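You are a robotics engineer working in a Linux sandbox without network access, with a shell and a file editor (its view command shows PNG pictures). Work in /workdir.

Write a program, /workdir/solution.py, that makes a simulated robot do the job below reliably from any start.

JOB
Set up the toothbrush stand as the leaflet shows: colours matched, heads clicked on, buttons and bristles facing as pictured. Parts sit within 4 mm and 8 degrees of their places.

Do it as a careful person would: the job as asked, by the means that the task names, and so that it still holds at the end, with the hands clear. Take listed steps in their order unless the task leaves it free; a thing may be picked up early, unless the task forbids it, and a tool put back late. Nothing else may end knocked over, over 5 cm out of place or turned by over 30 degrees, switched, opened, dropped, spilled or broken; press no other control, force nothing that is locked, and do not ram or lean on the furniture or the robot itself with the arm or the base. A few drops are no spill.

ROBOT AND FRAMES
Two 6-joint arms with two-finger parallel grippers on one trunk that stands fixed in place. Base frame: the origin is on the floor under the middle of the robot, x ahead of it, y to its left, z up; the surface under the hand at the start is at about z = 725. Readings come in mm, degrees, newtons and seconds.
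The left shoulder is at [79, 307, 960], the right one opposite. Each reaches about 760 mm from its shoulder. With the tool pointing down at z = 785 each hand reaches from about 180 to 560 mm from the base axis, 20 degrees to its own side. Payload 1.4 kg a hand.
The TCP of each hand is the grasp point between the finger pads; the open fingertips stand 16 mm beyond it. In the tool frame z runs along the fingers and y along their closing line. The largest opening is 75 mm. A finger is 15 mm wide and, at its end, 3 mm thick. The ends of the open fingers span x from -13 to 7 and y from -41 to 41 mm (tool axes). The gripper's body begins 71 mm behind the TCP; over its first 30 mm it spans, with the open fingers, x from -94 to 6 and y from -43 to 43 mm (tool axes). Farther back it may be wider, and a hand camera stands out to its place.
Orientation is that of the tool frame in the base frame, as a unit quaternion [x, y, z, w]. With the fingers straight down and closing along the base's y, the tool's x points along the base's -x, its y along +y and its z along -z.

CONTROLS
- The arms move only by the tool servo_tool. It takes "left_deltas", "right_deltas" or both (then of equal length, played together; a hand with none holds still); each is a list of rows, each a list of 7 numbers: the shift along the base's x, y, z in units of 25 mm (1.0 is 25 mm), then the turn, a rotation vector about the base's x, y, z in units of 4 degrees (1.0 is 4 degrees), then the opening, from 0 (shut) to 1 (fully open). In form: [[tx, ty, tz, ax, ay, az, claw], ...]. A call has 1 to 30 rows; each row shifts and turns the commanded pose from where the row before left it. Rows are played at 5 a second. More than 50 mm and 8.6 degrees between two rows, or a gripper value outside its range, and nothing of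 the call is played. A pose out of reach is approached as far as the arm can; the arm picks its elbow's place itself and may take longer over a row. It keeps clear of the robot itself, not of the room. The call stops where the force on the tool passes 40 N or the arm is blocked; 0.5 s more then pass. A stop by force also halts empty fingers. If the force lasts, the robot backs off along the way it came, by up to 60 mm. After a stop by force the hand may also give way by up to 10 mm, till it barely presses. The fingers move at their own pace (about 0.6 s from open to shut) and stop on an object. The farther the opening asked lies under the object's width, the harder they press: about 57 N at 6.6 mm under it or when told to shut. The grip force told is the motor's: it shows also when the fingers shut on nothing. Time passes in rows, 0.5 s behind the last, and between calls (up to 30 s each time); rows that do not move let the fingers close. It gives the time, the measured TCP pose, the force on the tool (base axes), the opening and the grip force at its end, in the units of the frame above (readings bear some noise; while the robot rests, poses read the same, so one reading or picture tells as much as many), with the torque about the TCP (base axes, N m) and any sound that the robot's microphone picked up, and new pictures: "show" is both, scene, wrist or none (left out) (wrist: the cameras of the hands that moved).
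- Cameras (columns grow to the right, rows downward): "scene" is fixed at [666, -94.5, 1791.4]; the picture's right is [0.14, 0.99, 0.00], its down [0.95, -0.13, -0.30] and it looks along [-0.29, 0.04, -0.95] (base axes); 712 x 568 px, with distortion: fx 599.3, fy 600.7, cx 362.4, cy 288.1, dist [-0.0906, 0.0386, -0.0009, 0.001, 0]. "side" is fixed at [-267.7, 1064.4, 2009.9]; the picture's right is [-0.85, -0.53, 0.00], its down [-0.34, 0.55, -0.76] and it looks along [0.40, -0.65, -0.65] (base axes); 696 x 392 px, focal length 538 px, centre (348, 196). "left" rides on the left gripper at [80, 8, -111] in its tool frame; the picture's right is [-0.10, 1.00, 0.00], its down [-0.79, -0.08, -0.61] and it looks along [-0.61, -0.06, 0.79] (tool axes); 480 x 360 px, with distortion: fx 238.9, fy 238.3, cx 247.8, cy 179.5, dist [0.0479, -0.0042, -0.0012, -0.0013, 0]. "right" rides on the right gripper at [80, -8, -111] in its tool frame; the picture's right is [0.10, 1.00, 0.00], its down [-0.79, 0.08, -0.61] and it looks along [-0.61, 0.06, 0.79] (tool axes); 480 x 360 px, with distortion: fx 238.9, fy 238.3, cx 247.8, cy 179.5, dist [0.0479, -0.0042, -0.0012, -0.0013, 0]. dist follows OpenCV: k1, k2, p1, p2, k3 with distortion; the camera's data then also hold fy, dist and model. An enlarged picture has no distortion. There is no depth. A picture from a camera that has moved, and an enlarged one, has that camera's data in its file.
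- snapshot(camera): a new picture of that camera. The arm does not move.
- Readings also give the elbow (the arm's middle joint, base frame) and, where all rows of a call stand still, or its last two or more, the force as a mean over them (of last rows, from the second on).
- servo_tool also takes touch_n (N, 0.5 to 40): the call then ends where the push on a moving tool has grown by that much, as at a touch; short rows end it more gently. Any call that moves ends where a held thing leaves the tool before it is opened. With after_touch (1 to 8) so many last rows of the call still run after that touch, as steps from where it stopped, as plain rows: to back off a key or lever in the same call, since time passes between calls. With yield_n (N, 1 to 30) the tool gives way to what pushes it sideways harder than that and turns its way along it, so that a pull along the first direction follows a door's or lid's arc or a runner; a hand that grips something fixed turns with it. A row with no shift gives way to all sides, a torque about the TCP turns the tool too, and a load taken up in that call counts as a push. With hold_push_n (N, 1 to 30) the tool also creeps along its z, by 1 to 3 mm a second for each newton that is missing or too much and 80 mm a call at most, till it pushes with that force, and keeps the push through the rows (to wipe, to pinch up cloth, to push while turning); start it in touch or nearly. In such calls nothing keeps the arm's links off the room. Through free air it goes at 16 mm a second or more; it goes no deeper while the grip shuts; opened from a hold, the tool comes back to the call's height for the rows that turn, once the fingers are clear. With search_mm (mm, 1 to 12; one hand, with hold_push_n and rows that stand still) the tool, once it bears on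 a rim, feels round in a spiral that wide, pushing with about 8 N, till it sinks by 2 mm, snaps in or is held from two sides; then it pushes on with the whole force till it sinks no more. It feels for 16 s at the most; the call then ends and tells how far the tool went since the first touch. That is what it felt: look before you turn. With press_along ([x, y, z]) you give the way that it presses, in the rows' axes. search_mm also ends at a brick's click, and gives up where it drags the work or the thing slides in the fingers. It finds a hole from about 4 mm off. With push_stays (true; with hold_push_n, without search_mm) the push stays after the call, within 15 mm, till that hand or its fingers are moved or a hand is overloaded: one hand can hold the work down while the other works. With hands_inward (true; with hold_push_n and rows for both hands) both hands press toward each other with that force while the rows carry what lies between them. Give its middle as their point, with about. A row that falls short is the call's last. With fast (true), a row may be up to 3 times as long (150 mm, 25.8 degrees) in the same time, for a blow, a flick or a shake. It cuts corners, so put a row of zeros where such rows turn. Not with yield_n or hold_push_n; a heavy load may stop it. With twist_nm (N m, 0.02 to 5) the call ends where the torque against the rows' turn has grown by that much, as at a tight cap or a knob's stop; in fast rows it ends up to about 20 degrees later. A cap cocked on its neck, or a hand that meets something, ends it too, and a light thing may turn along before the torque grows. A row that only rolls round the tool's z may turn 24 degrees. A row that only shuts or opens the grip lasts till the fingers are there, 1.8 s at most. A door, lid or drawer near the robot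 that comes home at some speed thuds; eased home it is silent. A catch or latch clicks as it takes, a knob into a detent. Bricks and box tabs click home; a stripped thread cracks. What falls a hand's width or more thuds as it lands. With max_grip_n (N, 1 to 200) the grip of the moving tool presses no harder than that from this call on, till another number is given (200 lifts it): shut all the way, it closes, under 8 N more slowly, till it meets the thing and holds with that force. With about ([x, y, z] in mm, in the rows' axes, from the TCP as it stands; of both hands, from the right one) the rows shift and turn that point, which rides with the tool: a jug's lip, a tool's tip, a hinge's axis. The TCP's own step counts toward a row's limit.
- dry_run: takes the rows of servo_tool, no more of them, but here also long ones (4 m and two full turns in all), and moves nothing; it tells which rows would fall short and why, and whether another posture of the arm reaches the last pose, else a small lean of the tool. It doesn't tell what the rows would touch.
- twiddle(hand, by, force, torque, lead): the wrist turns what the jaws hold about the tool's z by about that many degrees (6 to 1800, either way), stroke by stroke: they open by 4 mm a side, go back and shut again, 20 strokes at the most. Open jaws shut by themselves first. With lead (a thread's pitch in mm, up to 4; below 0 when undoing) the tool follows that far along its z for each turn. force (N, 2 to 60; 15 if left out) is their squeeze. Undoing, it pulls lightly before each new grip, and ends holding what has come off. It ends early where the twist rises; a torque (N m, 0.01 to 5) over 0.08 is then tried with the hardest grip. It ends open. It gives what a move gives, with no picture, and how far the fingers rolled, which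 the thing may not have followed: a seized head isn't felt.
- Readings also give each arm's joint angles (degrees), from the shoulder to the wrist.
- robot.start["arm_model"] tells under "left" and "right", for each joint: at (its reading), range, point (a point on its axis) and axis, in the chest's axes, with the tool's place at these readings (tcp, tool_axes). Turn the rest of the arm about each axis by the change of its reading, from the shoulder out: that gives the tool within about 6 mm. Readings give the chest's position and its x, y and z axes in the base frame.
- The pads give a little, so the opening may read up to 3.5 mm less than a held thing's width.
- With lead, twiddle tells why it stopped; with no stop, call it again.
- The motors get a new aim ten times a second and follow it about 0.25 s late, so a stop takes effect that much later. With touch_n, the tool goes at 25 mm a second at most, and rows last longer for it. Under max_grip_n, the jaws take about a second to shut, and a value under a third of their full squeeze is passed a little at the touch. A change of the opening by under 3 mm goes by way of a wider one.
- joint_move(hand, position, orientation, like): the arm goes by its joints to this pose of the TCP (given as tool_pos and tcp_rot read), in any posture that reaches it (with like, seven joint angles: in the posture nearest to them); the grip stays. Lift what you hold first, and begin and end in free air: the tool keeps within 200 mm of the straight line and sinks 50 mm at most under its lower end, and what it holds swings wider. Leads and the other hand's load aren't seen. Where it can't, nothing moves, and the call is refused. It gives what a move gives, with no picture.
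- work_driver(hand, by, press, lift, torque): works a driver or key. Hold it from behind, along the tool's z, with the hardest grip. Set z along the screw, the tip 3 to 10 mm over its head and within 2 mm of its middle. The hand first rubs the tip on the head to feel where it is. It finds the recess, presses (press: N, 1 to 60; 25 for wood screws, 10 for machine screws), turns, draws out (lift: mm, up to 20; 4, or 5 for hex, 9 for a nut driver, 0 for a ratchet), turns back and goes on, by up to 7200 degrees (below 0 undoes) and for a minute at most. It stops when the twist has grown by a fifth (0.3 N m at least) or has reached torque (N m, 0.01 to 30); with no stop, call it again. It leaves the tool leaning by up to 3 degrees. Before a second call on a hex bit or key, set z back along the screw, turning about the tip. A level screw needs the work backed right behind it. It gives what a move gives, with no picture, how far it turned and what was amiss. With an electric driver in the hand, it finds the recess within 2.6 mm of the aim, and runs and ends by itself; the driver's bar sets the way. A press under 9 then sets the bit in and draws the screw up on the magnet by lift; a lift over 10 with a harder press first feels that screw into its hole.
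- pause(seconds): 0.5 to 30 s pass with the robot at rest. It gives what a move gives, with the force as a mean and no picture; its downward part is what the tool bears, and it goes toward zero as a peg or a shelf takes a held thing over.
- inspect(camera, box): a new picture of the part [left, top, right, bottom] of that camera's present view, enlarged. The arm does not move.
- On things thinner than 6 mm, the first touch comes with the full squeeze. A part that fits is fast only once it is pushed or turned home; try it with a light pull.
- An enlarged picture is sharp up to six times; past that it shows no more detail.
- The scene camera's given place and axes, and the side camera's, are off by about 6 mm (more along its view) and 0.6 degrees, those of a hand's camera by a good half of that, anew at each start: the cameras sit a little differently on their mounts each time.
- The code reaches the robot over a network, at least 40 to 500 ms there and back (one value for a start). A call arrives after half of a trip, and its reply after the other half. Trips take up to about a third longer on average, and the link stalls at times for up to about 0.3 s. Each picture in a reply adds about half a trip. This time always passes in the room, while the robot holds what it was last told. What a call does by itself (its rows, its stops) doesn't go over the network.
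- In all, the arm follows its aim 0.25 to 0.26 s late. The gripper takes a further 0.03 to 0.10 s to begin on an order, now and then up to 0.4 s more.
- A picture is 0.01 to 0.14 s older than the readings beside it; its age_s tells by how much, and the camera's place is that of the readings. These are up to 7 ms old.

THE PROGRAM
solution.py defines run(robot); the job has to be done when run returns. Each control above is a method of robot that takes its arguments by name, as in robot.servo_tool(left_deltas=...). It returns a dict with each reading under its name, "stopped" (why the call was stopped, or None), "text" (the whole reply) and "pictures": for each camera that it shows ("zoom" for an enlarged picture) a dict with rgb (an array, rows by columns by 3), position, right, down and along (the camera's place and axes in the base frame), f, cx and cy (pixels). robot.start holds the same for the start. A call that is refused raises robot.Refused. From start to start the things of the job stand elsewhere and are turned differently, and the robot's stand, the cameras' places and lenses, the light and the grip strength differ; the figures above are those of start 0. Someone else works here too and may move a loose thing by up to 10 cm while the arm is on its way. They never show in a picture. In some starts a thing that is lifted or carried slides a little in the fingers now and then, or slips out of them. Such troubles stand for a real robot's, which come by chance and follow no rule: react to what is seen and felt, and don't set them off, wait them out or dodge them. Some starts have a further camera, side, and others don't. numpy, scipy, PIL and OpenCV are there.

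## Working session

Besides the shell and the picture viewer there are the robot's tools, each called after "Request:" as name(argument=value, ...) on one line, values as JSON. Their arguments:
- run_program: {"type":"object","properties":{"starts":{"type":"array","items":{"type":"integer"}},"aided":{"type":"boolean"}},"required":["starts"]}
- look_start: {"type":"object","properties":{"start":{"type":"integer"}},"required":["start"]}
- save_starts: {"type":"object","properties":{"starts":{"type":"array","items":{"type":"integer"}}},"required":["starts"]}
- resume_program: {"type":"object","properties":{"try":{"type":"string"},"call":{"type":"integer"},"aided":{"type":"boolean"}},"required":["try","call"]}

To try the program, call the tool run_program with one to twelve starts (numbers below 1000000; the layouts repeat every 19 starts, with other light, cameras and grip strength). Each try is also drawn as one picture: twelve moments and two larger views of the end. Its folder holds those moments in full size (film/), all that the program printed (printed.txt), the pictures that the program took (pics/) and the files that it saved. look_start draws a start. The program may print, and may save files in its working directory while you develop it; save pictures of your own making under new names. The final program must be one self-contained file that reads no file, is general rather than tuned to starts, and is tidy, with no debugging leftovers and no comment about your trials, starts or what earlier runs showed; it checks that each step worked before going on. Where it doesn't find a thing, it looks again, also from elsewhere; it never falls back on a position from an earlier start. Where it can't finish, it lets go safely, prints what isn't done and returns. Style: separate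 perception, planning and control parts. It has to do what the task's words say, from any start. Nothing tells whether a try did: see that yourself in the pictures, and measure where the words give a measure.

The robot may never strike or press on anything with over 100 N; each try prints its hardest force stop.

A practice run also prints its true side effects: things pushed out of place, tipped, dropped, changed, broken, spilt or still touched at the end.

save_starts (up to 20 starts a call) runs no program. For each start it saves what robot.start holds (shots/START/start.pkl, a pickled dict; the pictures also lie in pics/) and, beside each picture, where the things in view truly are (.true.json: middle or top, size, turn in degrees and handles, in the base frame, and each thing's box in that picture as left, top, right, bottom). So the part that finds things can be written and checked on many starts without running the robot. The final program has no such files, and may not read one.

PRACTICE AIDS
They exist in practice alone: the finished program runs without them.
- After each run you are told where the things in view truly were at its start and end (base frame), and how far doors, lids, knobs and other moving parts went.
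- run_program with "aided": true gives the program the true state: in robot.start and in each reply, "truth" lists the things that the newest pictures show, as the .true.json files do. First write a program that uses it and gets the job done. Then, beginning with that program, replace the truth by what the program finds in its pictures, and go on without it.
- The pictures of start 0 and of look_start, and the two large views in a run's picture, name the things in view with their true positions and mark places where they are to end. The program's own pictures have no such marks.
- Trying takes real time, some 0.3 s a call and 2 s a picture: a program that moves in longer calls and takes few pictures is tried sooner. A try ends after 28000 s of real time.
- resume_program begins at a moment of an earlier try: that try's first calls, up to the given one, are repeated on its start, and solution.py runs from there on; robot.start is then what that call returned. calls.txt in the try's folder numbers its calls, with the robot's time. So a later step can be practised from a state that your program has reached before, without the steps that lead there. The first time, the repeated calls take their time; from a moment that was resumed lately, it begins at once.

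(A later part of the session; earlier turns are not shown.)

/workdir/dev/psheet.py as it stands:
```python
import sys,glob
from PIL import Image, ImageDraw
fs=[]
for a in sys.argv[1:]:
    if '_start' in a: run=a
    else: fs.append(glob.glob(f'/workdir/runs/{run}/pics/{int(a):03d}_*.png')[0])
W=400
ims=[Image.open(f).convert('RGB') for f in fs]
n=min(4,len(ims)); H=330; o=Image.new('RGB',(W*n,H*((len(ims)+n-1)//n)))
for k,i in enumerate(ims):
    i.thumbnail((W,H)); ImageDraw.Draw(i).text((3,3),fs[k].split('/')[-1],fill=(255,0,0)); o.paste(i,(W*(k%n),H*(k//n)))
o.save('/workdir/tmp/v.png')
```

View /workdir/tmp/v.png

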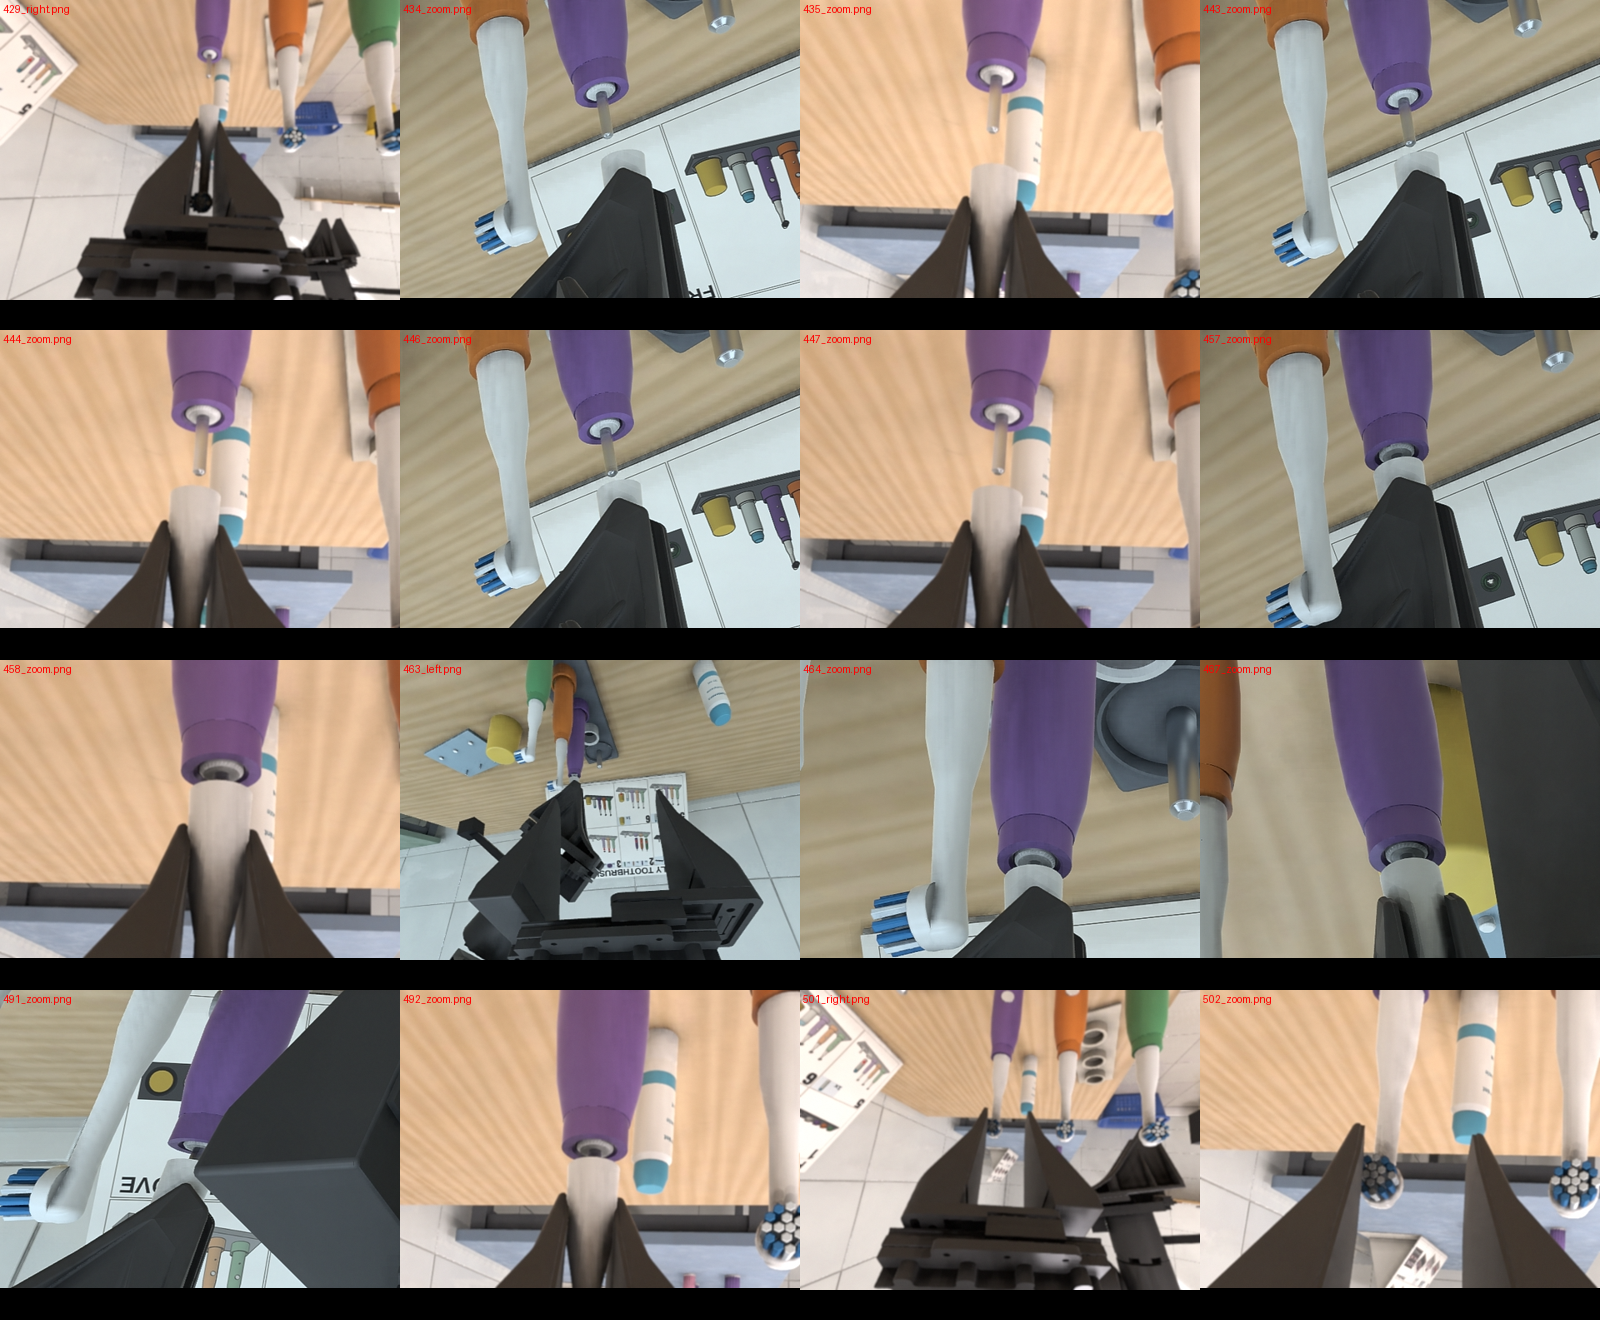

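```bash
cd /workdir && python - <<'E'
import glob,os
calls=[l.split() for l in open('runs/024_start201/calls.txt')]
pics=sorted({(int(os.path.basename(f).split('_')[0]),os.path.basename(f).split('_')[1][:-4]) for f in glob.glob('runs/024_start201/pics/*.png')})
pics=[p for p in pics if p[0]>0]
k=0
for c in calls:
    p=''
    if c[3] in('snapshot','inspect'):
        p=pics[k]; k+=1
    if 418<int(c[0])<490: print(*c,p)
E
cat src/50_scene.py
```

```text
419 643.8 s inspect (458, 'zoom')
420 645.8 s servo_tool 
421 646.5 s servo_tool 
422 646.6 s snapshot (461, 'scene')
423 652.4 s servo_tool 
424 652.4 s snapshot (463, 'left')
425 653.0 s inspect (464, 'zoom')
426 660.6 s servo_tool 
427 660.6 s snapshot (466, 'left')
428 661.5 s inspect (467, 'zoom')
429 668.8 s servo_tool 
430 669.8 s servo_tool 
431 670.0 s snapshot (470, 'right')
432 670.8 s snapshot (471, 'right')
433 675.3 s servo_tool 
434 675.4 s snapshot (473, 'right')
435 675.8 s inspect (474, 'zoom')
436 682.4 s servo_tool 
437 682.5 s snapshot (477, 'left')
438 684.4 s servo_tool 
439 684.5 s inspect (479, 'zoom')
440 685.0 s inspect (480, 'zoom')
441 686.6 s servo_tool 
442 686.7 s inspect (482, 'zoom')
443 687.0 s inspect (483, 'zoom')
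444 688.4 s servo_tool 
445 688.5 s inspect (485, 'zoom')
446 689.0 s inspect (486, 'zoom')
447 690.4 s servo_tool 
448 690.4 s inspect (488, 'zoom')
449 690.8 s inspect (489, 'zoom')
450 692.1 s servo_tool 
451 692.2 s inspect (491, 'zoom')
452 692.6 s inspect (492, 'zoom')
453 695.5 s servo_tool 
454 696.9 s servo_tool 
455 701.0 s servo_tool 
456 703.2 s servo_tool 
457 706.5 s servo_tool 
458 707.6 s servo_tool 
459 708.6 s servo_tool 
460 710.8 s servo_tool 
461 710.9 s snapshot (501, 'right')
462 711.7 s inspect (502, 'zoom')
463 712.3 s snapshot (503, 'scene')
464 722.0 s servo_tool 
465 728.8 s servo_tool 
466 732.4 s servo_tool 
467 732.5 s snapshot (507, 'scene')
468 733.1 s inspect (508, 'zoom')
469 733.9 s inspect (509, 'zoom')
470 734.4 s inspect (510, 'zoom')
471 735.0 s inspect (511, 'zoom')
472 735.5 s inspect (512, 'zoom')
473 736.0 s inspect (513, 'zoom')
474 736.7 s inspect (514, 'zoom')
475 737.4 s inspect (515, 'zoom')
476 737.9 s inspect (516, 'zoom')
477 738.3 s inspect (517, 'zoom')
478 738.8 s inspect (518, 'zoom')
479 739.2 s inspect (519, 'zoom')
480 739.7 s inspect (520, 'zoom')
481 740.1 s inspect (521, 'zoom')
482 740.4 s inspect (522, 'zoom')
483 741.4 s inspect (523, 'zoom')
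484 742.0 s inspect (524, 'zoom')
485 742.7 s inspect (525, 'zoom')
486 743.0 s inspect (526, 'zoom')
487 743.5 s inspect (527, 'zoom')
488 743.9 s inspect (528, 'zoom')
489 744.4 s inspect (529, 'zoom')
# =====================================================================
# Perception, part 3: the scene. Known things are followed from picture to
# picture; unknown and missing ones are searched for by their colour.
# =====================================================================

# For each kind of thing: its solids, the colour to search for, and the yaws that look different.
KINDS = {
    'stand': (stand_solids, 'slate', 360), 'rack': (rack_solids, 'sky', 180), 'holder': (holder_solids, 'white', 180),
    'beaker': (beaker_solids, 'yellow', 0), 'handle': (handle_solids, None, 0),
    'dispenser': (dispenser_solids, 'teal', 0), 'ring': (ring_solids, None, 0), 'head': (head_solids, None, 0),
    'leaflet': (leaflet_solids, None, 0),
}
FLOORS = {'stand': STAND_FLOOR, 'rack': RACK_FLOOR, 'holder': HOLDER_FLOOR}
FRONTS = ('handle', 'head')                                 # the last solid of these marks the front
LYING = {'handle': 91, 'dispenser': 90, 'beaker': 93, 'ring': 90, 'head': 91}       # the lean of a fallen part
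PLAN_X, PLAN_Y = np.arange(100, 1000, 5.0), np.arange(-700, 700, 5.0)


class Thing(Node):
    def __init__(self, kind, label=None):
        solids, key, self.yaws = KINDS[kind]
        super().__init__(kind if label is None else f'{label} {kind}', np.eye(4),
                         solids=solids(label) if label in COLOURS else solids())
        self.kind, self.label = kind, label
        self.round, self.radius = kind in LYING and kind not in FRONTS, self.solids[0].points[:, 0].max()
        self.known, self.faced = False, kind not in FRONTS
        self.seen = self.missed = 0             # the last pictures that showed it, and that should have
        self.clues, self.refuted = [], []       # the last pictures in which it was found anew; finds that proved false
        self.glimpsed = False                   # found anew, but from one side only: it may stand or lie
        points = np.vstack([solid.points for solid in self.solids])
        self.box = np.array([points.min(0), points.max(0)])
        self.middle = np.array([0, 0, self.box[1, 2] / 2])
        self.plain = {'handle': self.solids[:-1], 'head': plain_head_solids()}.get(kind, self.solids)
        self.patches = [solid for solid in self.solids if solid.colour == (key or label) and solid.traced]
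        if kind == 'head':
            self.patches = [Solid('blue', self.solids[-1].points), Solid('tufts', points[points[:, 1] > -7.2])]
        elif kind == 'dispenser':
            self.patches.append(Solid('tube', points))

    @property
    def shape(self):
        """The solids to look for; the button or bristles are left out while the front is unknown."""
        return self.solids if self.faced else self.plain

    @property
    def lost(self):
        return not self.known or self.missed > self.seen

    def question(self, count):
        """From now on it counts as lost, unless a picture after this one shows it."""
        self.missed = max(self.missed, count + 0.5)

    @property
    def held(self):
        return isinstance(self.parent, Hand)

    @property
    def lying(self):
        return lean_of(self.pose) > 45

    def placed(self):
        pose = self.pose
        return [(solid, pose) for solid in self.shape]

    def level_doubt(self, pose, deviation):
        """A covariance in the thing's own axes at this pose, from deviations in base axes about its middle."""
        return carried(deviation, frame(pose[:3, :3].T, self.middle))

    def slack(self):
        """The covariance of how far it may have been nudged, or have slid in the fingers, unnoticed."""
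        if self.held:
            return carried(np.array([3, 1, 4, 2 * DEG, 6 * DEG, 2 * DEG]), inverse(self.local)) \
                + np.diag(spread(0, 2, 0, 4) ** 2)
        if self.lying:
            return self.level_doubt(self.pose, spread(6, 4, 5, 6)) + np.diag(spread(0, 0, 0, 20) ** 2)
        return np.diag((spread(6, 0.3, 0.3, 4) if self.parent is None else spread(1, 2, 2, 8)) ** 2)

    def rests(self, pose):
        """Odds and covariance for each way to rest near a pose: flat or, if it may have fallen, askew on an edge."""
        flat = self.level_doubt(pose, spread(14, 3 if self.kind == 'handle' else 0.2, 0.1, 6))
        askew = self.level_doubt(pose, spread(10, 3, 4, 8))
        if lean_of(pose) > 45:
            return [(0.95, askew)]
        return [(1, flat), (0.9, askew)] if self.seen and self.kind in LYING else [(1, flat)]

    def span(self, low=0.0, high=np.inf):
        """The corners of a box around the part of the thing between two heights."""
        box = self.box.clip((-np.inf, -np.inf, low), (np.inf, np.inf, high))
        return apply(self.pose, np.array(list(itertools.product(*box.T))))

    def surroundings(self):
        """The corners of a box that holds the thing whichever way it is turned."""
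        return apply(self.pose, self.middle[None]) + CORNERS * (np.ptp(self.box, axis=0).max() / 2 + 5)


class Clue:
    """A view together with what was known when it was taken, so that guesses can be tried on it later."""

    def __init__(self, view, camera_doubt, others):
        self.view, self.camera, self.doubt, self.others = view, view.camera.pose, camera_doubt, others

    def match(self, thing, pose, doubt):
        pose = inverse(self.camera) @ pose
        carry = adjoint(inverse(pose))
        return Match(self.view, thing.plain, pose, carry @ self.doubt @ carry.T + doubt, self.others)

    def side(self, pose):
        """The direction from which it shows a thing at this pose."""
        return unit(self.camera[:3, 3] - pose[:3, 3])

    def scale(self, pose):
        return self.view.focal / norm(self.camera[:3, 3] - pose[:3, 3])


class Scene:
    def __init__(self, start):
        self.belief, self.hands, self.cameras, self.mounts = Belief(), {}, {}, {}
        for name in HANDS:
            self.hands[name] = self.belief.add(Hand(name, self._reading(start, name)), Hand.DEVIATION)
        for name, picture in start['pictures'].items():
            pose, hand = picture_pose(picture), self.hands.get(name)
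            if hand:
                self.mounts[name] = pose = inverse(hand.reading) @ pose
            deviation = spread(2.2, 4.6, 0.3, 0.3) if hand else spread(5, 10, 0.6, 0.6)
            self.cameras[name] = self.belief.add(Node(name, pose, hand), deviation)
        labels = {'handle': COLOURS, 'ring': COLOURS, 'head': ('first', 'second', 'third')}
        things = [Thing(kind, label) for kind in KINDS for label in labels.get(kind, [None])]
        self.things = {thing.name: self.belief.add(thing, np.zeros(6)) for thing in things}
        self.lenses, self.samples = dict(start['pictures']), {name: [] for name in self.cameras}
        self.wood, self.count, self.edges = {}, 0, None
        self.plan = np.zeros((3, len(PLAN_X), len(PLAN_Y)), np.float32)
        self.read(start)

    @staticmethod
    def _reading(reply, name):
        return frame(Rotation.from_quat(reply[f'{name}_tcp_rot']).as_matrix(), reply[f'{name}_tool_pos'])

    def read(self, reply):
        for name, hand in self.hands.items():
            if f'{name}_tool_pos' in reply:
                hand.take_reading(self._reading(reply, name), self.belief)
                hand.opening = reply[f'{name}_width']

    def known(self, *kinds):
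        return [thing for thing in self.things.values() if thing.known and (not kinds or thing.kind in kinds)]

    def see(self, name, picture, enlarged=False, search=True):
        """Takes in one picture of the named camera."""
        hand = self.hands.get(name)
        if hand:
            hand.take_reading(picture_pose(picture) @ inverse(self.mounts[name]), self.belief)
        if not enlarged and len(self.samples[name]) < 5:
            self.samples[name].append(picture)
            self.wood[name] = wood_colour(self.samples[name])
        if self.wood.get(name) is None:
            return None
        self.count += 1
        view = View(picture, self.cameras[name], self.wood[name])
        if hand and hand.held is None and not enlarged:
            self._see_fingers(view, hand)
        for thing in self._in_view(view):
            self._follow(view, thing)
        for thing in self.things.values():
            if search and (thing.lost or thing.glimpsed) and thing.parent is None:
                self._search(view, thing)
            elif hand and thing.lost and thing.held:
                self._search_hand(view, thing)
            if thing.kind == 'head' and not thing.lost:
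                self._see_tufts(view, thing)
            elif thing.kind == 'handle' and thing.seen == self.count:
                self._see_button(view, thing)
        if not enlarged and not self.things['leaflet'].known:
            self._map(view)
        return view

    def solids(self, *but):
        """The solids of the robot and the known things with their poses, but for those of the given nodes."""
        nodes = [node for node in (*self.hands.values(), *self.known()) if node not in but]
        return [item for node in nodes for item in node.placed()] + [(SHELF, np.eye(4))]

    def clear_share(self, name, camera, points, placed):
        """The share of the points that the named camera would see from this pose, past the given solids."""
        back, lens = inverse(camera), self.lenses[name]
        seen = apply(back, points)
        pixels = (lens['cx'], lens['cy']) + lens['f'] * seen[:, :2] / seen[:, 2:].clip(1, None)
        inside = ((pixels > 20) & (pixels < np.array(lens['rgb'].shape[1::-1]) - 20)).all(1) & (seen[:, 2] > 20)
        if not inside.any():
            return 0.0
        depth = first_hits(unit(seen), [(solid, back @ pose) for solid, pose in placed])[0]
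        return np.mean(inside & (depth > norm(seen)))

    # ----- following known things -----

    def _others(self, view, *but):
        back = inverse(view.camera.pose)
        return [(solid, back @ pose) for solid, pose in self.solids(*but)]

    def _in_view(self, view):
        """The known things in the picture, the clearest first."""
        back, weights = inverse(view.camera.pose), {}
        for thing in self.known():
            outline = Outline(view, thing.shape, back @ thing.pose, [])
            if len(outline):
                outline = Outline(view, thing.shape, back @ thing.pose, self._others(view, thing))
                weights[thing] = len(outline) * (0.3 if thing.kind in ('head', 'ring', 'holder') else 1)
        return sorted((thing for thing in weights if weights[thing]), key=weights.get, reverse=True)

    def _see_fingers(self, view, hand):
        pose, jacobian = self.belief.relative(hand, view.camera)
        doubt = self.belief.doubt(hand, view.camera)
        match = Match(view, hand.fingers(), pose, doubt + np.diag(spread(0.3, 0.3, 0.1, 0.1) ** 2), [])
        if match.count > 20 and match.support > 0.7 and match.surprise < 25:
            self.belief.update(jacobian, *match.blurred(spread(0.4, 0.4, 0.5, 0.5)))

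    def _follow(self, view, thing):
        """Matches a thing where it is expected and, if that fits badly, as if it or its base had been nudged."""
        self.belief.loosen(thing, thing.slack() / 3600)
        pose, jacobian = self.belief.relative(thing, view.camera)
        doubt, others = self.belief.doubt(thing, view.camera), self._others(view, thing)
        match = Match(view, thing.shape, pose, doubt, others)
        if match.count < 12:
            return
        nudges, root = [(thing, thing.slack(), 0)], thing.root
        if isinstance(root, Hand):
            nudges.append((thing, 9 * thing.slack(), 8))
        elif root is not thing and root.seen < self.count:
            nudges.append((root, root.slack(), 0))
        for node, slack, margin in nudges:
            if match.support < 0.8 or match.surprise > 25:
                carry = adjoint(inverse(thing.pose) @ node.pose)
                wider = Match(view, thing.shape, pose, doubt + carry @ slack @ carry.T, others)
                better = wider.found.sum() > (0.9 if match.surprise > 25 else 1.25) * match.found.sum() + margin
                if better and wider.count >= 30 and wider.support > 0.78 and wider.surprise < 25:
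                    self.belief.loosen(node, slack)
                    match = wider
                    break
        if match.surprise < 25 and match.support > (0.6 if match.certain else 0.75):
            self.belief.update(jacobian, *match.blurred(spread(0.15, 0.15, 0.08, self._yaw_blur(view, thing, match))))
            if match.count >= 20:
                thing.seen = self.count
        elif match.count >= 20 and match.filled < 0.3:
            thing.missed = self.count

    @staticmethod
    def _yaw_blur(view, thing, match):
        """An outline tells which way a button faces only if that is seen in full, and never which way bristles do."""
< truncated lines 318-323 >
...ing and shown >= 10 and view.contains(view.project(apply(pose, button.points))).all() else 40.0

    def _turn(self, thing, yaw, deviation):
        """Takes in that a front is elsewhere than was thought. What rides on the thing may have turned too, or not."""
        self.belief.hang(thing, thing.parent, turn('z', yaw))
        self.belief.loosen(thing, spread(0, 0, 0, deviation))
        thing.faced = True
        for rider in self.known('head'):
            if rider.parent is thing:
                self.belief.hang(rider, thing, turn('z', -yaw))
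                self.belief.loosen(rider, spread(0, 0, 0, abs(yaw)))

    def _see_button(self, view, handle):
        """Turns a handle so that its button lies where the picture shows it; doubts its front if it is missing."""
        yaws = np.arange(-180, 180, 5)
        poses = inverse(view.camera.pose) @ handle.pose @ turn('z', yaws)
        spots = apply(poses, np.array([[0, -handle.radius, BUTTON_Z]]))[:, 0]
        rays, pixels = unit(spots), view.project(spots)
        size = view.focal * 10 / spots[:, 2] * (rays * poses[:, :3, 1]).sum(1)
        size *= view.contains(pixels) & (first_hits(rays, self._others(view, handle))[0] > norm(spots) - 3)
        evidence = sample(view.share['white'], pixels) * (size > 3)
        mean = np.sum(evidence ** 4 * np.exp(1j * yaws * DEG))
        yaw = np.angle(mean) / DEG

        def in_full_view(yaw):
            return size[np.abs(wrap(yaws - yaw)) < 33].min() > 6

        if (evidence > 0.6).sum() >= 3 and abs(mean) > 0.9 * np.sum(evidence ** 4):
            if not handle.faced or (abs(yaw) > 10 and in_full_view(yaw)):
                self._turn(handle, yaw, 10)
        if not handle.held and in_full_view(0) and evidence[np.abs(yaws) < 33].max() < 0.3:
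            handle.faced = False

    def _see_tufts(self, view, head):
        """Takes in which way a head faces, if the picture shows its bristles large and in full."""
        pose = inverse(view.camera.pose) @ head.pose
        spots = apply(pose, DISC_Z * UP + 8 * CORNERS)
        if not (20 < spots[:, 2].min() < view.focal / 2.3 and view.contains(view.project(spots)).all()) or (
                first_hits(unit(spots), self._others(view, head))[0] < norm(spots) - 10).any():
            return
        tufts = Tufts(view, pose)
        if tufts.likeness < 0.88 or tufts.deviation > 15:
            return
        doubt = self.belief.doubt(head, view.camera)[5, 5] / DEG ** 2
        if not head.faced or tufts.yaw ** 2 > 6 * (doubt + tufts.deviation ** 2):
            self._turn(head, tufts.yaw, tufts.deviation + 2)
        elif tufts.deviation < 5:
            self.belief.pin(head, view.camera, pose @ turn('z', tufts.yaw), spread(1e3, 1e3, 1e3, tufts.deviation))

    # ----- searching -----

    def floor_at(self, point, thing):
        """The height of what a thing at this point stands on."""
        for plate_ in self.known(*FLOORS):
            local = apply(inverse(plate_.pose), np.array([point]))[0]
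            if thing.kind not in FLOORS and (np.abs(local[:2]) < plate_.solids[0].points[:, :2].max(0)).all():
                return TABLE_Z + FLOORS[plate_.kind]
        return TABLE_Z

    def _guesses(self, view, thing, patch, attitudes, blob):
        """Poses, in one of the attitudes, in which a patch of the thing would lie at the blob; each with its fit."""
        camera, moments = view.camera.pose, cv2.moments(blob)
        ray = camera[:3, :3] @ view.rays(np.array([moments['m10'], moments['m01']]) / moments['m00'])
        if ray[2] > -0.1:
            return []
        centres, floor = apply(attitudes, patch.centre[None])[:, 0], TABLE_Z
        for _ in range(2):
            points = camera[:3, 3] + np.outer(floor + centres[:, 2] - camera[2, 3], ray / ray[2])
            floor = self.floor_at(points.mean(0), thing)
        poses = frame(position=points - centres) @ attitudes
        seen = inverse(camera) @ poses
        fits = view.stems(seen) if patch.colour == 'blue' else view.overlaps(patch, seen, blob)
        peaks = ndimage.maximum_filter1d(fits, 9, mode='wrap')
        return [(fit, pose) for fit, peak, pose in zip(fits, peaks, poses) if fit == peak > 0.3]

    def _plausible(self, view, thing, pose):
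        """Whether a thing can be there: on the table, and not inside another one. At first only its handles tell
        the holder from the leaflet."""
        if not (PLAN_X[0] < pose[0, 3] < PLAN_X[-1] and PLAN_Y[0] < pose[1, 3] < PLAN_Y[-1]):
            return False
        if any(norm(pose[:3, 3] - false[:3, 3]) < 15 for false in thing.refuted):
            return False
        middle = apply(pose, thing.solids[0].centre[None])
        for other in self.known():
            local = apply(inverse(other.pose), middle)[0]
            if other is not thing and other.kind != 'holder' and not other.lost and any(
                    (solid.planes[:, :3] @ local + solid.planes[:, 3]).max() < 0 for solid in other.solids):
                return False
        if thing.kind == 'holder' and not self.things['leaflet'].known:
            above = np.vstack([(x, 0, 60) + CORNERS * (8, 8, 25) for x in HOLDER_X])
            pixels = view.project(apply(inverse(view.camera.pose) @ pose, above))
            if sum(sample(view.share[colour], pixels) for colour in COLOURS).mean() < 0.2:
                return False
        if thing.seen and self.edges is not None:
            return self.inland(middle[0]) > -20
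        angles = np.linspace(0, 2 * np.pi, 16, endpoint=False)
        size = np.abs(thing.solids[0].points[:, :2]).max(0) + (30 if thing.kind == 'handle' else 10)
        around = np.c_[np.c_[np.cos(angles), np.sin(angles)] * size * 1.3, np.zeros(16)]
        pixels = view.project(apply(inverse(view.camera.pose) @ pose, around))
        return sample(view.share['wood'] + view.share['sky'], pixels).mean() > 0.3

    def _candidates(self, view, thing, others):
        """Likely poses. A part that was seen before may have fallen over since."""
        attitudes = [turn('z', np.arange(0, 360 if thing.kind == 'head' else max(thing.yaws, 1), 6))]
        if thing.seen and thing.kind in LYING:
            fallen = turn('z', np.arange(0, 360, 6)) @ shift(z=thing.radius) @ turn('x', LYING[thing.kind])
            rolls = (90, 180, 270) if thing.kind == 'head' else (0,)
            attitudes.append(np.vstack([fallen @ turn('z', roll) for roll in rolls]))
        poses = []
        for patch in thing.patches if thing.seen else [patch for patch in thing.patches[:2] if thing.kind != 'head']:
            like = ('dark', 'bristle', patch.colour, *MIXTURES.get(patch.colour, ())) if thing.seen else ()
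            known = [(solid, pose) for solid, pose in others if solid.colour in like
                     or (solid.colour == 'dark' and solid.radius < 75 and view.camera.parent)]
            blobs = view.blobs(patch.colour, cv2.dilate(view.mask(known), np.ones((7, 7), np.uint8)))
            for each in attitudes:
                guesses = [guess for blob in blobs for guess in self._guesses(view, thing, patch, each, blob)]
                ranked = (pose for _, pose in sorted(guesses, key=lambda guess: -guess[0]))
                poses += itertools.islice((pose for pose in ranked if self._plausible(view, thing, pose)), 4)
        return poses

    def _search(self, view, thing):
        """Takes the pose that fits best in this view and in the last ones that showed the thing."""
        clue, options = Clue(view, self.belief.doubt(view.camera, None), self._others(view, thing)), []
        for pose in self._candidates(view, thing, clue.others) + ([] if thing.lost else [thing.pose]):
            for odds, doubt in thing.rests(pose):
                match = clue.match(thing, pose, doubt)
                if match.count >= (14 if thing.kind == 'ring' else 45) and match.support > 0.78 and match.filled > 0.6:
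                    earlier = [each.match(thing, pose @ from_twist(match.twist), doubt / 3) for each in thing.clues]
                    worth = match.length - match.surprise / 2 + sum(max(each.length, 0) for each in earlier)
                    options.append((odds * worth, pose, doubt, match, earlier))
        if not options:
            return
        _, pose, doubt, match, earlier = max(options, key=lambda option: option[0])
        self.belief.reset(thing, None, pose, doubt)
        self.belief.update(self.belief.relative(thing, view.camera)[1], match.information, match.pull)
        confirmed = match.count >= 40 and any(
            each.count >= 40 and each.support > 0.75 and old.side(pose) @ clue.side(pose) < 0.87
            for each, old in zip(earlier, thing.clues))
        thing.glimpsed = thing.seen > 0 and thing.kind in LYING and not confirmed
        rivals = [old for old in thing.clues if old.side(pose) @ clue.side(pose) > 0.97]
        sharpest = max([clue] + rivals, key=lambda each: each.scale(pose))
        clues = [old for old in thing.clues if old not in rivals] + [sharpest]
        thing.clues = clues[-3:] if thing.glimpsed else []
        thing.known, thing.seen, thing.faced = True, self.count, thing.kind not in FRONTS
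        if thing.kind == 'rack':
            self._find_heads(view, thing)

    def _search_hand(self, view, thing):
        """Tries a held thing at every place along its axis to which it may have slid."""
        pose, others = inverse(view.camera.pose) @ thing.pose, self._others(view, thing)
        doubt, grip = self.belief.doubt(thing, view.camera) + thing.slack(), inverse(thing.local)[2, 3]
        matches = {slid: Match(view, thing.shape, pose @ shift(z=slid), doubt, others)
                   for slid in np.arange(grip - thing.box[1, 2] - 15, grip + 10, 7)}
        slid = max(matches, key=lambda slid: matches[slid].length)
        if matches[slid].count >= 30 and matches[slid].support > 0.78:
            self.belief.hang(thing, thing.parent, shift(z=slid))
            self.belief.loosen(thing, thing.slack())
            self._follow(view, thing)

    def _find_heads(self, view, rack):
        """Turns the rack so that its heads stand where the picture shows them."""
        heads = [thing for thing in self.things.values() if thing.kind == 'head']
        places = [shift(x, RACK_Y, RACK_FLOOR) for x in RACK_X]
        axis = np.vstack([apply(place, np.array([(0, 0, z) for z in range(25, 70, 5)])) for place in places])
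        pixels = view.project(apply(inverse(view.camera.pose) @ rack.pose @ turn('z', [0, 180]), axis))
        shown = sample(view.share['bristle'], pixels).mean(1)
        if abs(shown[0] - shown[1]) < 0.25 and any(head.parent is rack or not head.seen for head in heads):
            rack.known = False
            return
        self.belief.hang(rack, None, turn('z', 180 * shown.argmax()))
        for head, place in zip(heads, places):
            if not head.seen:
                self.belief.reset(head, rack, place, spread(0.4, 0.3, 0.6, 3))
                head.known, head.faced, head.seen = True, True, self.count

    def settle(self, thing):
        """Takes in that a thing stands or lies flat on what is under it, unless it lies across an edge."""
        pose = thing.pose
        if not thing.lying:
            rest = shift(*pose[:2, 3], self.floor_at(pose[:3, 3], thing)) @ turn('z', yaw_of(pose))
            return self.belief.pin(thing, None, rest, spread(1e3, 0.2, 0.2, 1e3))
        floors = {self.floor_at(point, thing) for point in thing.span()}
        rest = shift(*pose[:2, 3], min(floors) + thing.radius) @ laid_flat(pose, LYING[thing.kind])
        offset, rotation = gap_between(pose, rest)
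        if len(floors) == 1 and abs(offset[2]) < 7 and norm(rotation) < 7:
            self.belief.pin(thing, None, rest, spread(1e3, 0.4, 1, 1e3), frame(pose[:3, :3].T))

    # ----- the table and the leaflet -----

    def _map(self, view):
        """Adds the picture to a plan of the table's plane: how often seen, as wood and as white."""
        points = np.stack(np.broadcast_arrays(PLAN_X[:, None], PLAN_Y, TABLE_Z), -1)
        seen = apply(inverse(view.camera.pose), points)
        pixels = view.project(seen).clip(-1, 2000)
        hidden = cv2.dilate(view.mask(self._others(view)), np.ones((5, 5), np.uint8))
        doubt = self.belief.doubt(view.camera, None)
        lever = norm(seen) ** 2 / (view.camera.pose[2, 3] - TABLE_Z)
        blur = np.trace(doubt[:3, :3]) + np.trace(doubt[3:5, 3:5]) * lever ** 2
        weight = (seen[..., 2] > 50) * view.contains(pixels) * (sample(hidden, pixels) == 0) * 100 / (100 + blur)
        wood, white = (sample(view.share[colour], pixels) for colour in ('wood', 'white'))
        self.plan += np.stack([weight, weight * wood, weight * white])

    def find_table(self):
        """The table is the hull of the largest wooden patch."""
        wood = ndimage.binary_opening(self.plan[1] > 0.7 * (self.plan[0] + 0.05), iterations=3)
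        patches, count = ndimage.label(wood)
        if count:
            i, j = np.nonzero(patches == 1 + np.bincount(patches[wood] - 1).argmax())
            self.edges = ConvexHull(np.c_[PLAN_X[i], PLAN_Y[j]]).equations

    def inland(self, points):
        """How far points lie inside the table's edges."""
        return -(points[..., :2] @ self.edges[:, :2].T + self.edges[:, 2]).max(-1)

    def pale_behind(self, point, ways):
        """Whether a point, seen from each of these directions, has the leaflet or the room behind it."""
        behind, leaflet = point - ways * (point[2] - TABLE_Z) / ways[:, 2:].clip(0.05, None), self.things['leaflet']
        x, y, _ = apply(inverse(leaflet.pose), behind).T
        return (self.inland(behind) < 0) | (leaflet.known & (np.abs(x) < 230) & (y > -20))

    def find_leaflet(self):
        """The leaflet's lower edge has white behind it, and wood before it and at both ends."""
        wood, white = self.plan[1:] / (self.plan[0] + 0.05)
        grid = np.stack(np.broadcast_arrays(np.arange(-55, 56)[:, None] * 5.0, np.arange(-55, 56) * 5.0, 0.0), -1)
        best = 0
        for yaw in range(0, 360, 3):
            x, y = np.moveaxis(apply(turn('z', -yaw), grid)[..., :2], -1, 0)
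            behind, before = (np.abs(x) < 205) & (0 < y) & (y < 50), (np.abs(x) < 205) & (-30 < y) & (y < 0)
            ends = (np.abs(np.abs(x) - 230) < 15) & (-10 < y) & (y < 25)
            score = sum(cv2.filter2D(image, -1, (part / part.sum()).astype(np.float32), borderType=cv2.BORDER_CONSTANT)
                        for image, part in ((white - wood, behind), (wood - white, before), (wood - white, ends)))
            if score.max() > best:
                best, (i, j) = score.max(), np.unravel_index(score.argmax(), score.shape)
                pose = shift(PLAN_X[i], PLAN_Y[j], TABLE_Z) @ turn('z', yaw)
        if best > 1.4:
            self.belief.reset(self.things['leaflet'], None, pose, np.zeros(6))
            self.things['leaflet'].known = True
        return best
```

```bash
cd /workdir && cat src/70_driver.py; sed -n '/^class Thing/,/^class Camera/p' src/30_belief.py | head -220
```

```text
# =====================================================================
# Control, part 1: the driver turns postures and true tool poses into rows,
# and hands every reply to the scene.
# =====================================================================

STIFFNESS = np.array([80, 80, 80, 10, 10, 10]) * 1000.0     # of the joints, N mm per radian
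FRICTION = np.array([0.06, 0.33, 0.14, 0.14, 0.1, 0.1])     # degrees by which each joint trails its aim


class Trouble(Exception):
    """A step did not go as planned."""


class Driver:
    def __init__(self, robot, scene):
        self.robot, self.scene, self.reply, self.heard = robot, scene, robot.start, ''
        self.aim = {name: hand.reading for name, hand in scene.hands.items()}
        self.goal = {name: hand.joints for name, hand in scene.hands.items()}
        self.claw = {name: hand.opening for name, hand in scene.hands.items()}
        self.heading = {name: np.zeros(6) for name in HANDS}        # which way each joint last went
        self.sag = {name: np.zeros((2, 3)) for name in HANDS}       # shift and turn that the aim must be ahead

    def _call(self, control, **arguments):
        try:
            return getattr(self.robot, control)(**arguments)
        except self.robot.Refused as refusal:
            for name in HANDS:
                self._forget_aim(name)
            raise Trouble(f'{control} was refused ({refusal})') from refusal

    def _forget_aim(self, name):
        self.aim[name], self.goal[name] = self.scene.hands[name].reading, self.scene.hands[name].joints

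    def _command(self, name, joints, force):
        """The aim that brings the motors to these angles and pushes with a force (N, base axes) at the TCP."""
        self.heading[name] = (self.heading[name] + (joints - self.goal[name]) / 0.15).clip(-1, 1)
        self.goal[name] = joints
        torques = arm_jacobian(name, joints)[:3].T @ (arm_frames(name, joints)[-1][:3, :3].T @ force)
        ahead = self.heading[name] * FRICTION + torques / STIFFNESS / DEG
        return moved(arm_frames(name, joints + ahead)[-1], *self.sag[name])

    def _rows(self, name, postures, pace, force):
        rows, claw = [], float(np.clip(self.claw[name] / OPEN, 0, 1))
        for joints in postures:
            aim = self._command(name, joints, force)
            offset, rotation = gap_between(self.aim[name], aim)
            count = int(max(norm(offset) / pace, norm(rotation) / np.clip(pace / 4, 2, 8)) + 0.999) or 1
            rows += [[*map(float, offset / count / 25), *map(float, rotation / count / 4), claw]] * count
            self.aim[name] = aim
        return rows + [[0.0] * 6 + [claw]]

    def play(self, paths, pace=45.0, force=np.zeros(3), free=True, **options):
        """Takes one hand or both through postures, at most pace mm a row. In free air the sag is learnt."""
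        rows = {name: self._rows(name, postures, pace, force) for name, postures in paths.items()}
        length, short = max(map(len, rows.values())), False
        rows = {name: part + part[-1:] * (length - len(part)) for name, part in rows.items()}
        for first in range(0, length, 30):
            deltas = {f'{name}_deltas': part[first:first + 30] for name, part in rows.items()}
            self.reply = self._call('servo_tool', **deltas, **options)
            self.scene.read(self.reply)
            self.heard += ' '.join(line for line in self.reply['text'].split('\n') if 'heard' in line)
            if self.reply['stopped'] or 'measured one' in self.reply['text'] or 'out of reach' in self.reply['text']:
                short = True
                break
        for name in paths:
            hand = self.scene.hands[name]
            if short:
                self._forget_aim(name)
            elif free:
                miss = np.array(gap_between(hand.reading, arm_frames(name, self.goal[name])[-1]))
                self.sag[name] = (self.sag[name] + miss * (0.9 if norm(miss[0]) > 3 else 0.55)).clip(-20, 20)
        if self.reply['stopped'] or (short and first + 30 < length):
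            raise Trouble(self.reply['stopped'] or 'the arm fell short of its way')

    def move(self, name, poses, pace, **options):
        """Takes the tool through true poses."""
        postures = self.scene.hands[name].joints_for(np.array(poses))
        if np.isnan(postures).any():
            raise Trouble(f'a pose is out of the {name} arm\'s reach')
        self.play({name: postures}, pace, **options)

    def grip(self, name, opening):
        self.claw[name] = opening
        self.play({name: []}, free=False)
        return self.scene.hands[name].opening

    def look(self, camera):
        self.scene.see(camera, self._call('snapshot', camera=camera)['pictures'][camera])

    def look_closely(self, camera, points, search=False):
        """An enlarged picture of these points, if the camera has them in view."""
        lens = self.scene.lenses[camera]
        seen = apply(inverse(self.scene.cameras[camera].pose), points)
        if seen[:, 2].max() < 20:
            return
        size = np.array(lens['rgb'].shape[1::-1])
        pixels = ((lens['cx'], lens['cy']) + lens['f'] * seen[:, :2] / seen[:, 2:].clip(20, None)).clip(0, size)
        if np.ptp(pixels, axis=0).min() < 2:
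            return
        half = size * np.clip((np.ptp(pixels, axis=0) / size).max() / 2 + 0.03, 1 / 12, 0.4)
        middle = ((pixels.min(0) + pixels.max(0)) / 2).clip(half, size - half)
        reply = self._call('inspect', camera=camera, box=[int(v) for v in (*(middle - half), *(middle + half))])
        self.scene.see(camera, reply['pictures']['zoom'], enlarged=True, search=search)
```

```bash
cd /workdir && python - <<'E'
import glob,os
calls=[l.split() for l in open('runs/024_start201/calls.txt')]
pics=sorted({(int(os.path.basename(f).split('_')[0]),os.path.basename(f).split('_')[1][:-4]) for f in glob.glob('runs/024_start201/pics/*.png')})
pics=[p for p in pics if p[0]>0]
k=0
for c in calls:
    p=''
    if c[3] in('snapshot','inspect'):
        p=pics[k]; k+=1
    if 404<int(c[0])<420 or 310<int(c[0])<324 or 360<int(c[0])<373: print(*c,p)
E
python dev/psheet.py 024_start201 470 471 473 474 477 479 480 503 508 555 556 595; cat dev/tracer.py | head -120
```

```text
311 484.4 s servo_tool 
312 485.4 s servo_tool 
313 487.4 s servo_tool 
314 487.5 s snapshot (349, 'right')
315 488.0 s inspect (350, 'zoom')
316 488.6 s snapshot (351, 'scene')
317 496.6 s servo_tool 
318 498.0 s servo_tool 
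319 498.1 s snapshot (354, 'right')
320 500.8 s servo_tool 
321 500.9 s snapshot (356, 'right')
322 501.2 s inspect (357, 'zoom')
323 503.3 s servo_tool 
361 558.2 s servo_tool 
362 560.2 s servo_tool 
363 562.6 s servo_tool 
364 563.6 s servo_tool 
365 565.6 s servo_tool 
366 565.7 s snapshot (403, 'right')
367 566.2 s inspect (404, 'zoom')
368 566.9 s snapshot (405, 'scene')
369 574.6 s servo_tool 
370 576.0 s servo_tool 
371 576.2 s snapshot (408, 'right')
372 579.6 s servo_tool 
405 623.0 s inspect (443, 'zoom')
406 623.4 s inspect (444, 'zoom')
407 624.8 s servo_tool 
408 624.9 s inspect (446, 'zoom')
409 625.3 s inspect (447, 'zoom')
410 628.1 s servo_tool 
411 629.5 s servo_tool 
412 633.4 s servo_tool 
413 635.6 s servo_tool 
414 638.9 s servo_tool 
415 639.9 s servo_tool 
416 641.9 s servo_tool 
417 643.1 s servo_tool 
418 643.2 s inspect (457, 'zoom')
419 643.8 s inspect (458, 'zoom')
"Development tracing of the worker."
from harness import *
def wrap_method(cls,name,before=None,after=None):
    f=getattr(cls,name)
    def g(self,*a,**k):
        if before: before(self,*a,**k)
        t=time.process_time()
        try: r=f(self,*a,**k)
        except S.Trouble as e:
            if not getattr(e,'told',0): log('TROUBLE in',name,':',e); e.told=1
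            raise
        if after: after(self,r,time.process_time()-t,*a,**k)
        return r
    setattr(cls,name,g)
def describe(g):
    y=g[:3,1]; hd=np.arctan2(y[1],y[0])/DEG-90; z=(turn('z',-hd)@g)[:3,2]; return f"hd{wrap(hd):.0f} t{np.arctan2(z[0],-z[2])/DEG:.0f} at{g[:3,3].round()}"
def rel(sc,a,pose,base):
    P=inverse(pose)@a.pose; C=np.sqrt(np.diag(sc.belief.doubt(a,base)))
    return f"rel {P[:3,3].round(1)} rot {(to_twist(P)[3:]/DEG).round(1)} sd {C[:3].round(1)} {C[5]/DEG:.1f}"
def where(t): return f"{apply(t.pose,t.middle[None])[0].round()} lean{lean_of(t.pose):.0f} y{yaw_of(t.pose):.0f}"+(' LOST' if t.lost else '')+('' if t.faced else ' unfaced')
def install():
    W=S.Worker; S.print=lambda *a:(log(*a),builtins.print(*a),sys.exc_info()[0] not in (None,S.Trouble) and log(traceback.format_exc()))
    wrap_method(S.Transfer,'taking',after=lambda s,r,t:log(f'PLAN {s.thing.name} {r[0]:.1f} {r[1]}',describe(s.thing.pose@r[2]) if r[1] else '',f'{t:.0f}s',where(s.thing) if s.thing.lying else ''))
    wrap_method(S.Transfer,'setting',after=lambda s,r,t:log(f'  set {r[0]:.1f}',r[1] and (r[1].base and r[1].base.name,describe(r[1].pose@inverse(s.thing.local)),round(yaw_of(r[1].local))),f'{t:.0f}s'))
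    wrap_method(S.Transfer,'laying',after=lambda s,r,t:log(f'  LAY {r[0]:.1f}',r[1] and describe(r[1].pose@inverse(s.thing.local)),f'{t:.0f}s'))
    wrap_method(S.Transfer,'twisting',after=lambda s,r,t:log(f'TWIST {s.thing.name} {r[0]:.1f} {r[1]} by {r[3]:.1f}',describe(s.thing.pose@r[2]),true_of(s.thing)))
    wrap_method(S.Transfer,'drawing',after=lambda s,r,t:log(f'DRAW {r[0]:.1f} {r[1]}',r[1] and (r[2][:3].round(2).tolist(),r[3].round())))
    wrap_method(W,'look_at_slipped',after=lambda s,r,t,n:log('SLIPPED',s.hands[n].held.name,s.hands[n].opening,inverse(s.hands[n].held.local)[:3,3].round(),where(s.hands[n].held),true_of(s.hands[n].held)))
    wrap_method(S.Slides,'best',after=lambda s,r,t:log(f'SLIDES job {s.jobs[0]:.1f}',s.places[0].round(),[(s.places[b].round(),round(s.jobs[b],1),[x.name for x in g]) for a,b,g in r],f'{t:.0f}s'))
    wrap_method(S.Space,'way',after=lambda s,r,t,*a:log('   way',s.hand.name,None if r is None else len(r),f'{t:.1f}s') if r is None or t>4 else None)
    wrap_method(W,'look_around',after=lambda s,r,t:log('AROUND lost:',[x.name for x in s.scene.things.values() if x.lost]))
    wrap_method(W,'look_over_table',after=lambda s,r,t,th:log('OVER',th.name,where(th),true_of(th)))
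    wrap_method(W,'look_at',after=lambda s,r,t,th,*a:log('LOOK AT',th.name,r if r is None else (th.pose[:3,:3].T@r).round(2),where(th),f'sd {np.sqrt(s.belief.doubt(th,s.scene.things["stand"])[5,5])/DEG:.1f}',true_of(th)))
    wrap_method(W,'second_view',after=lambda s,r,t,*a:log('   second view',r,[describe(s.hands[n].pose) for n in r]))
    wrap_method(W,'grasp',after=lambda s,r,t,th,n,g:log('  gripped',th.name,'w',s.hands[n].opening,'in hand',(inverse(g)@inverse(th.local))[:3,3].round(1) if not th.round else ''))
    wrap_method(W,'take',after=lambda s,r,t,th,n,g:log('  lifted',describe(inverse(th.local)),'plan',describe(g),true_of(th)))
    def put_before(s,th,pl): G.put=(th,pl)
    def put_after(s,r,t,th,pl,*a): log('  PUT',th.name,rel(s.scene,th,pl.pose,pl.base),'LOST' if th.lost else '',true_of(th)); G.put=None
    G.put=None; wrap_method(W,'put',put_before,put_after); wrap_method(W,'twist',None,put_after)
    def moved_(d,r,t,name,poses,pace,**k):
        if pace>8 or not G.put or d.scene.hands[name].held is None: return
        th,pl=G.put; log('    move',rel(d.scene,th,pl.pose,pl.base),'push',-k.get('force',np.zeros(3))[2],'F',d.reply[name+'_force'],d.heard)
    wrap_method(S.Driver,'move',after=moved_)
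    def aligned(s,r,t,name,goal,*a):
        o,q=gap_between(s.hands[name].pose,goal()); log('    aligned',o.round(1),q.round(1),rel(s.scene,G.put[0],G.put[1].pose,G.put[1].base) if G.put else '')
    wrap_method(W,'align',after=aligned)
    wrap_method(W,'slide',before=lambda s,n,g,goal:log('SLIDE',n,describe(g),goal.round()),after=lambda s,r,t,n,g,goal:log('  slid to',S.table_pose(s.scene.things['stand'].pose).round(),true_of(s.scene.things['stand'])))
    wrap_method(W,'draw_in',after=lambda s,r,t,th,*a:log('  drawn to',where(th),true_of(th)))
    wrap_method(S.Job,'inspect',after=lambda s,r,t:log('INSPECT',[x.name for x in s.open_parts()]))
    wrap_method(S.Job,'find',after=lambda s,r,t,th:log('FOUND',th.name,where(th),true_of(th)))
    for n in ('approach','insert','way','recover'): wrap_method(W,n)
def run(robot):
    robot=begin(robot); install(); t=time.process_time()
    try: S.run(robot)
    except (Exception,Cap): log(traceback.format_exc()); print(traceback.format_exc())
    log('END cpu',round(time.process_time()-t))
if __name__=='__main__':
    os.makedirs('/workdir/tmp/replay',exist_ok=True); os.chdir('/workdir/tmp/replay')
    try: run(Replay('/workdir/runs/'+sys.argv[1]))
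    except Replay.End as e: print(e)
```

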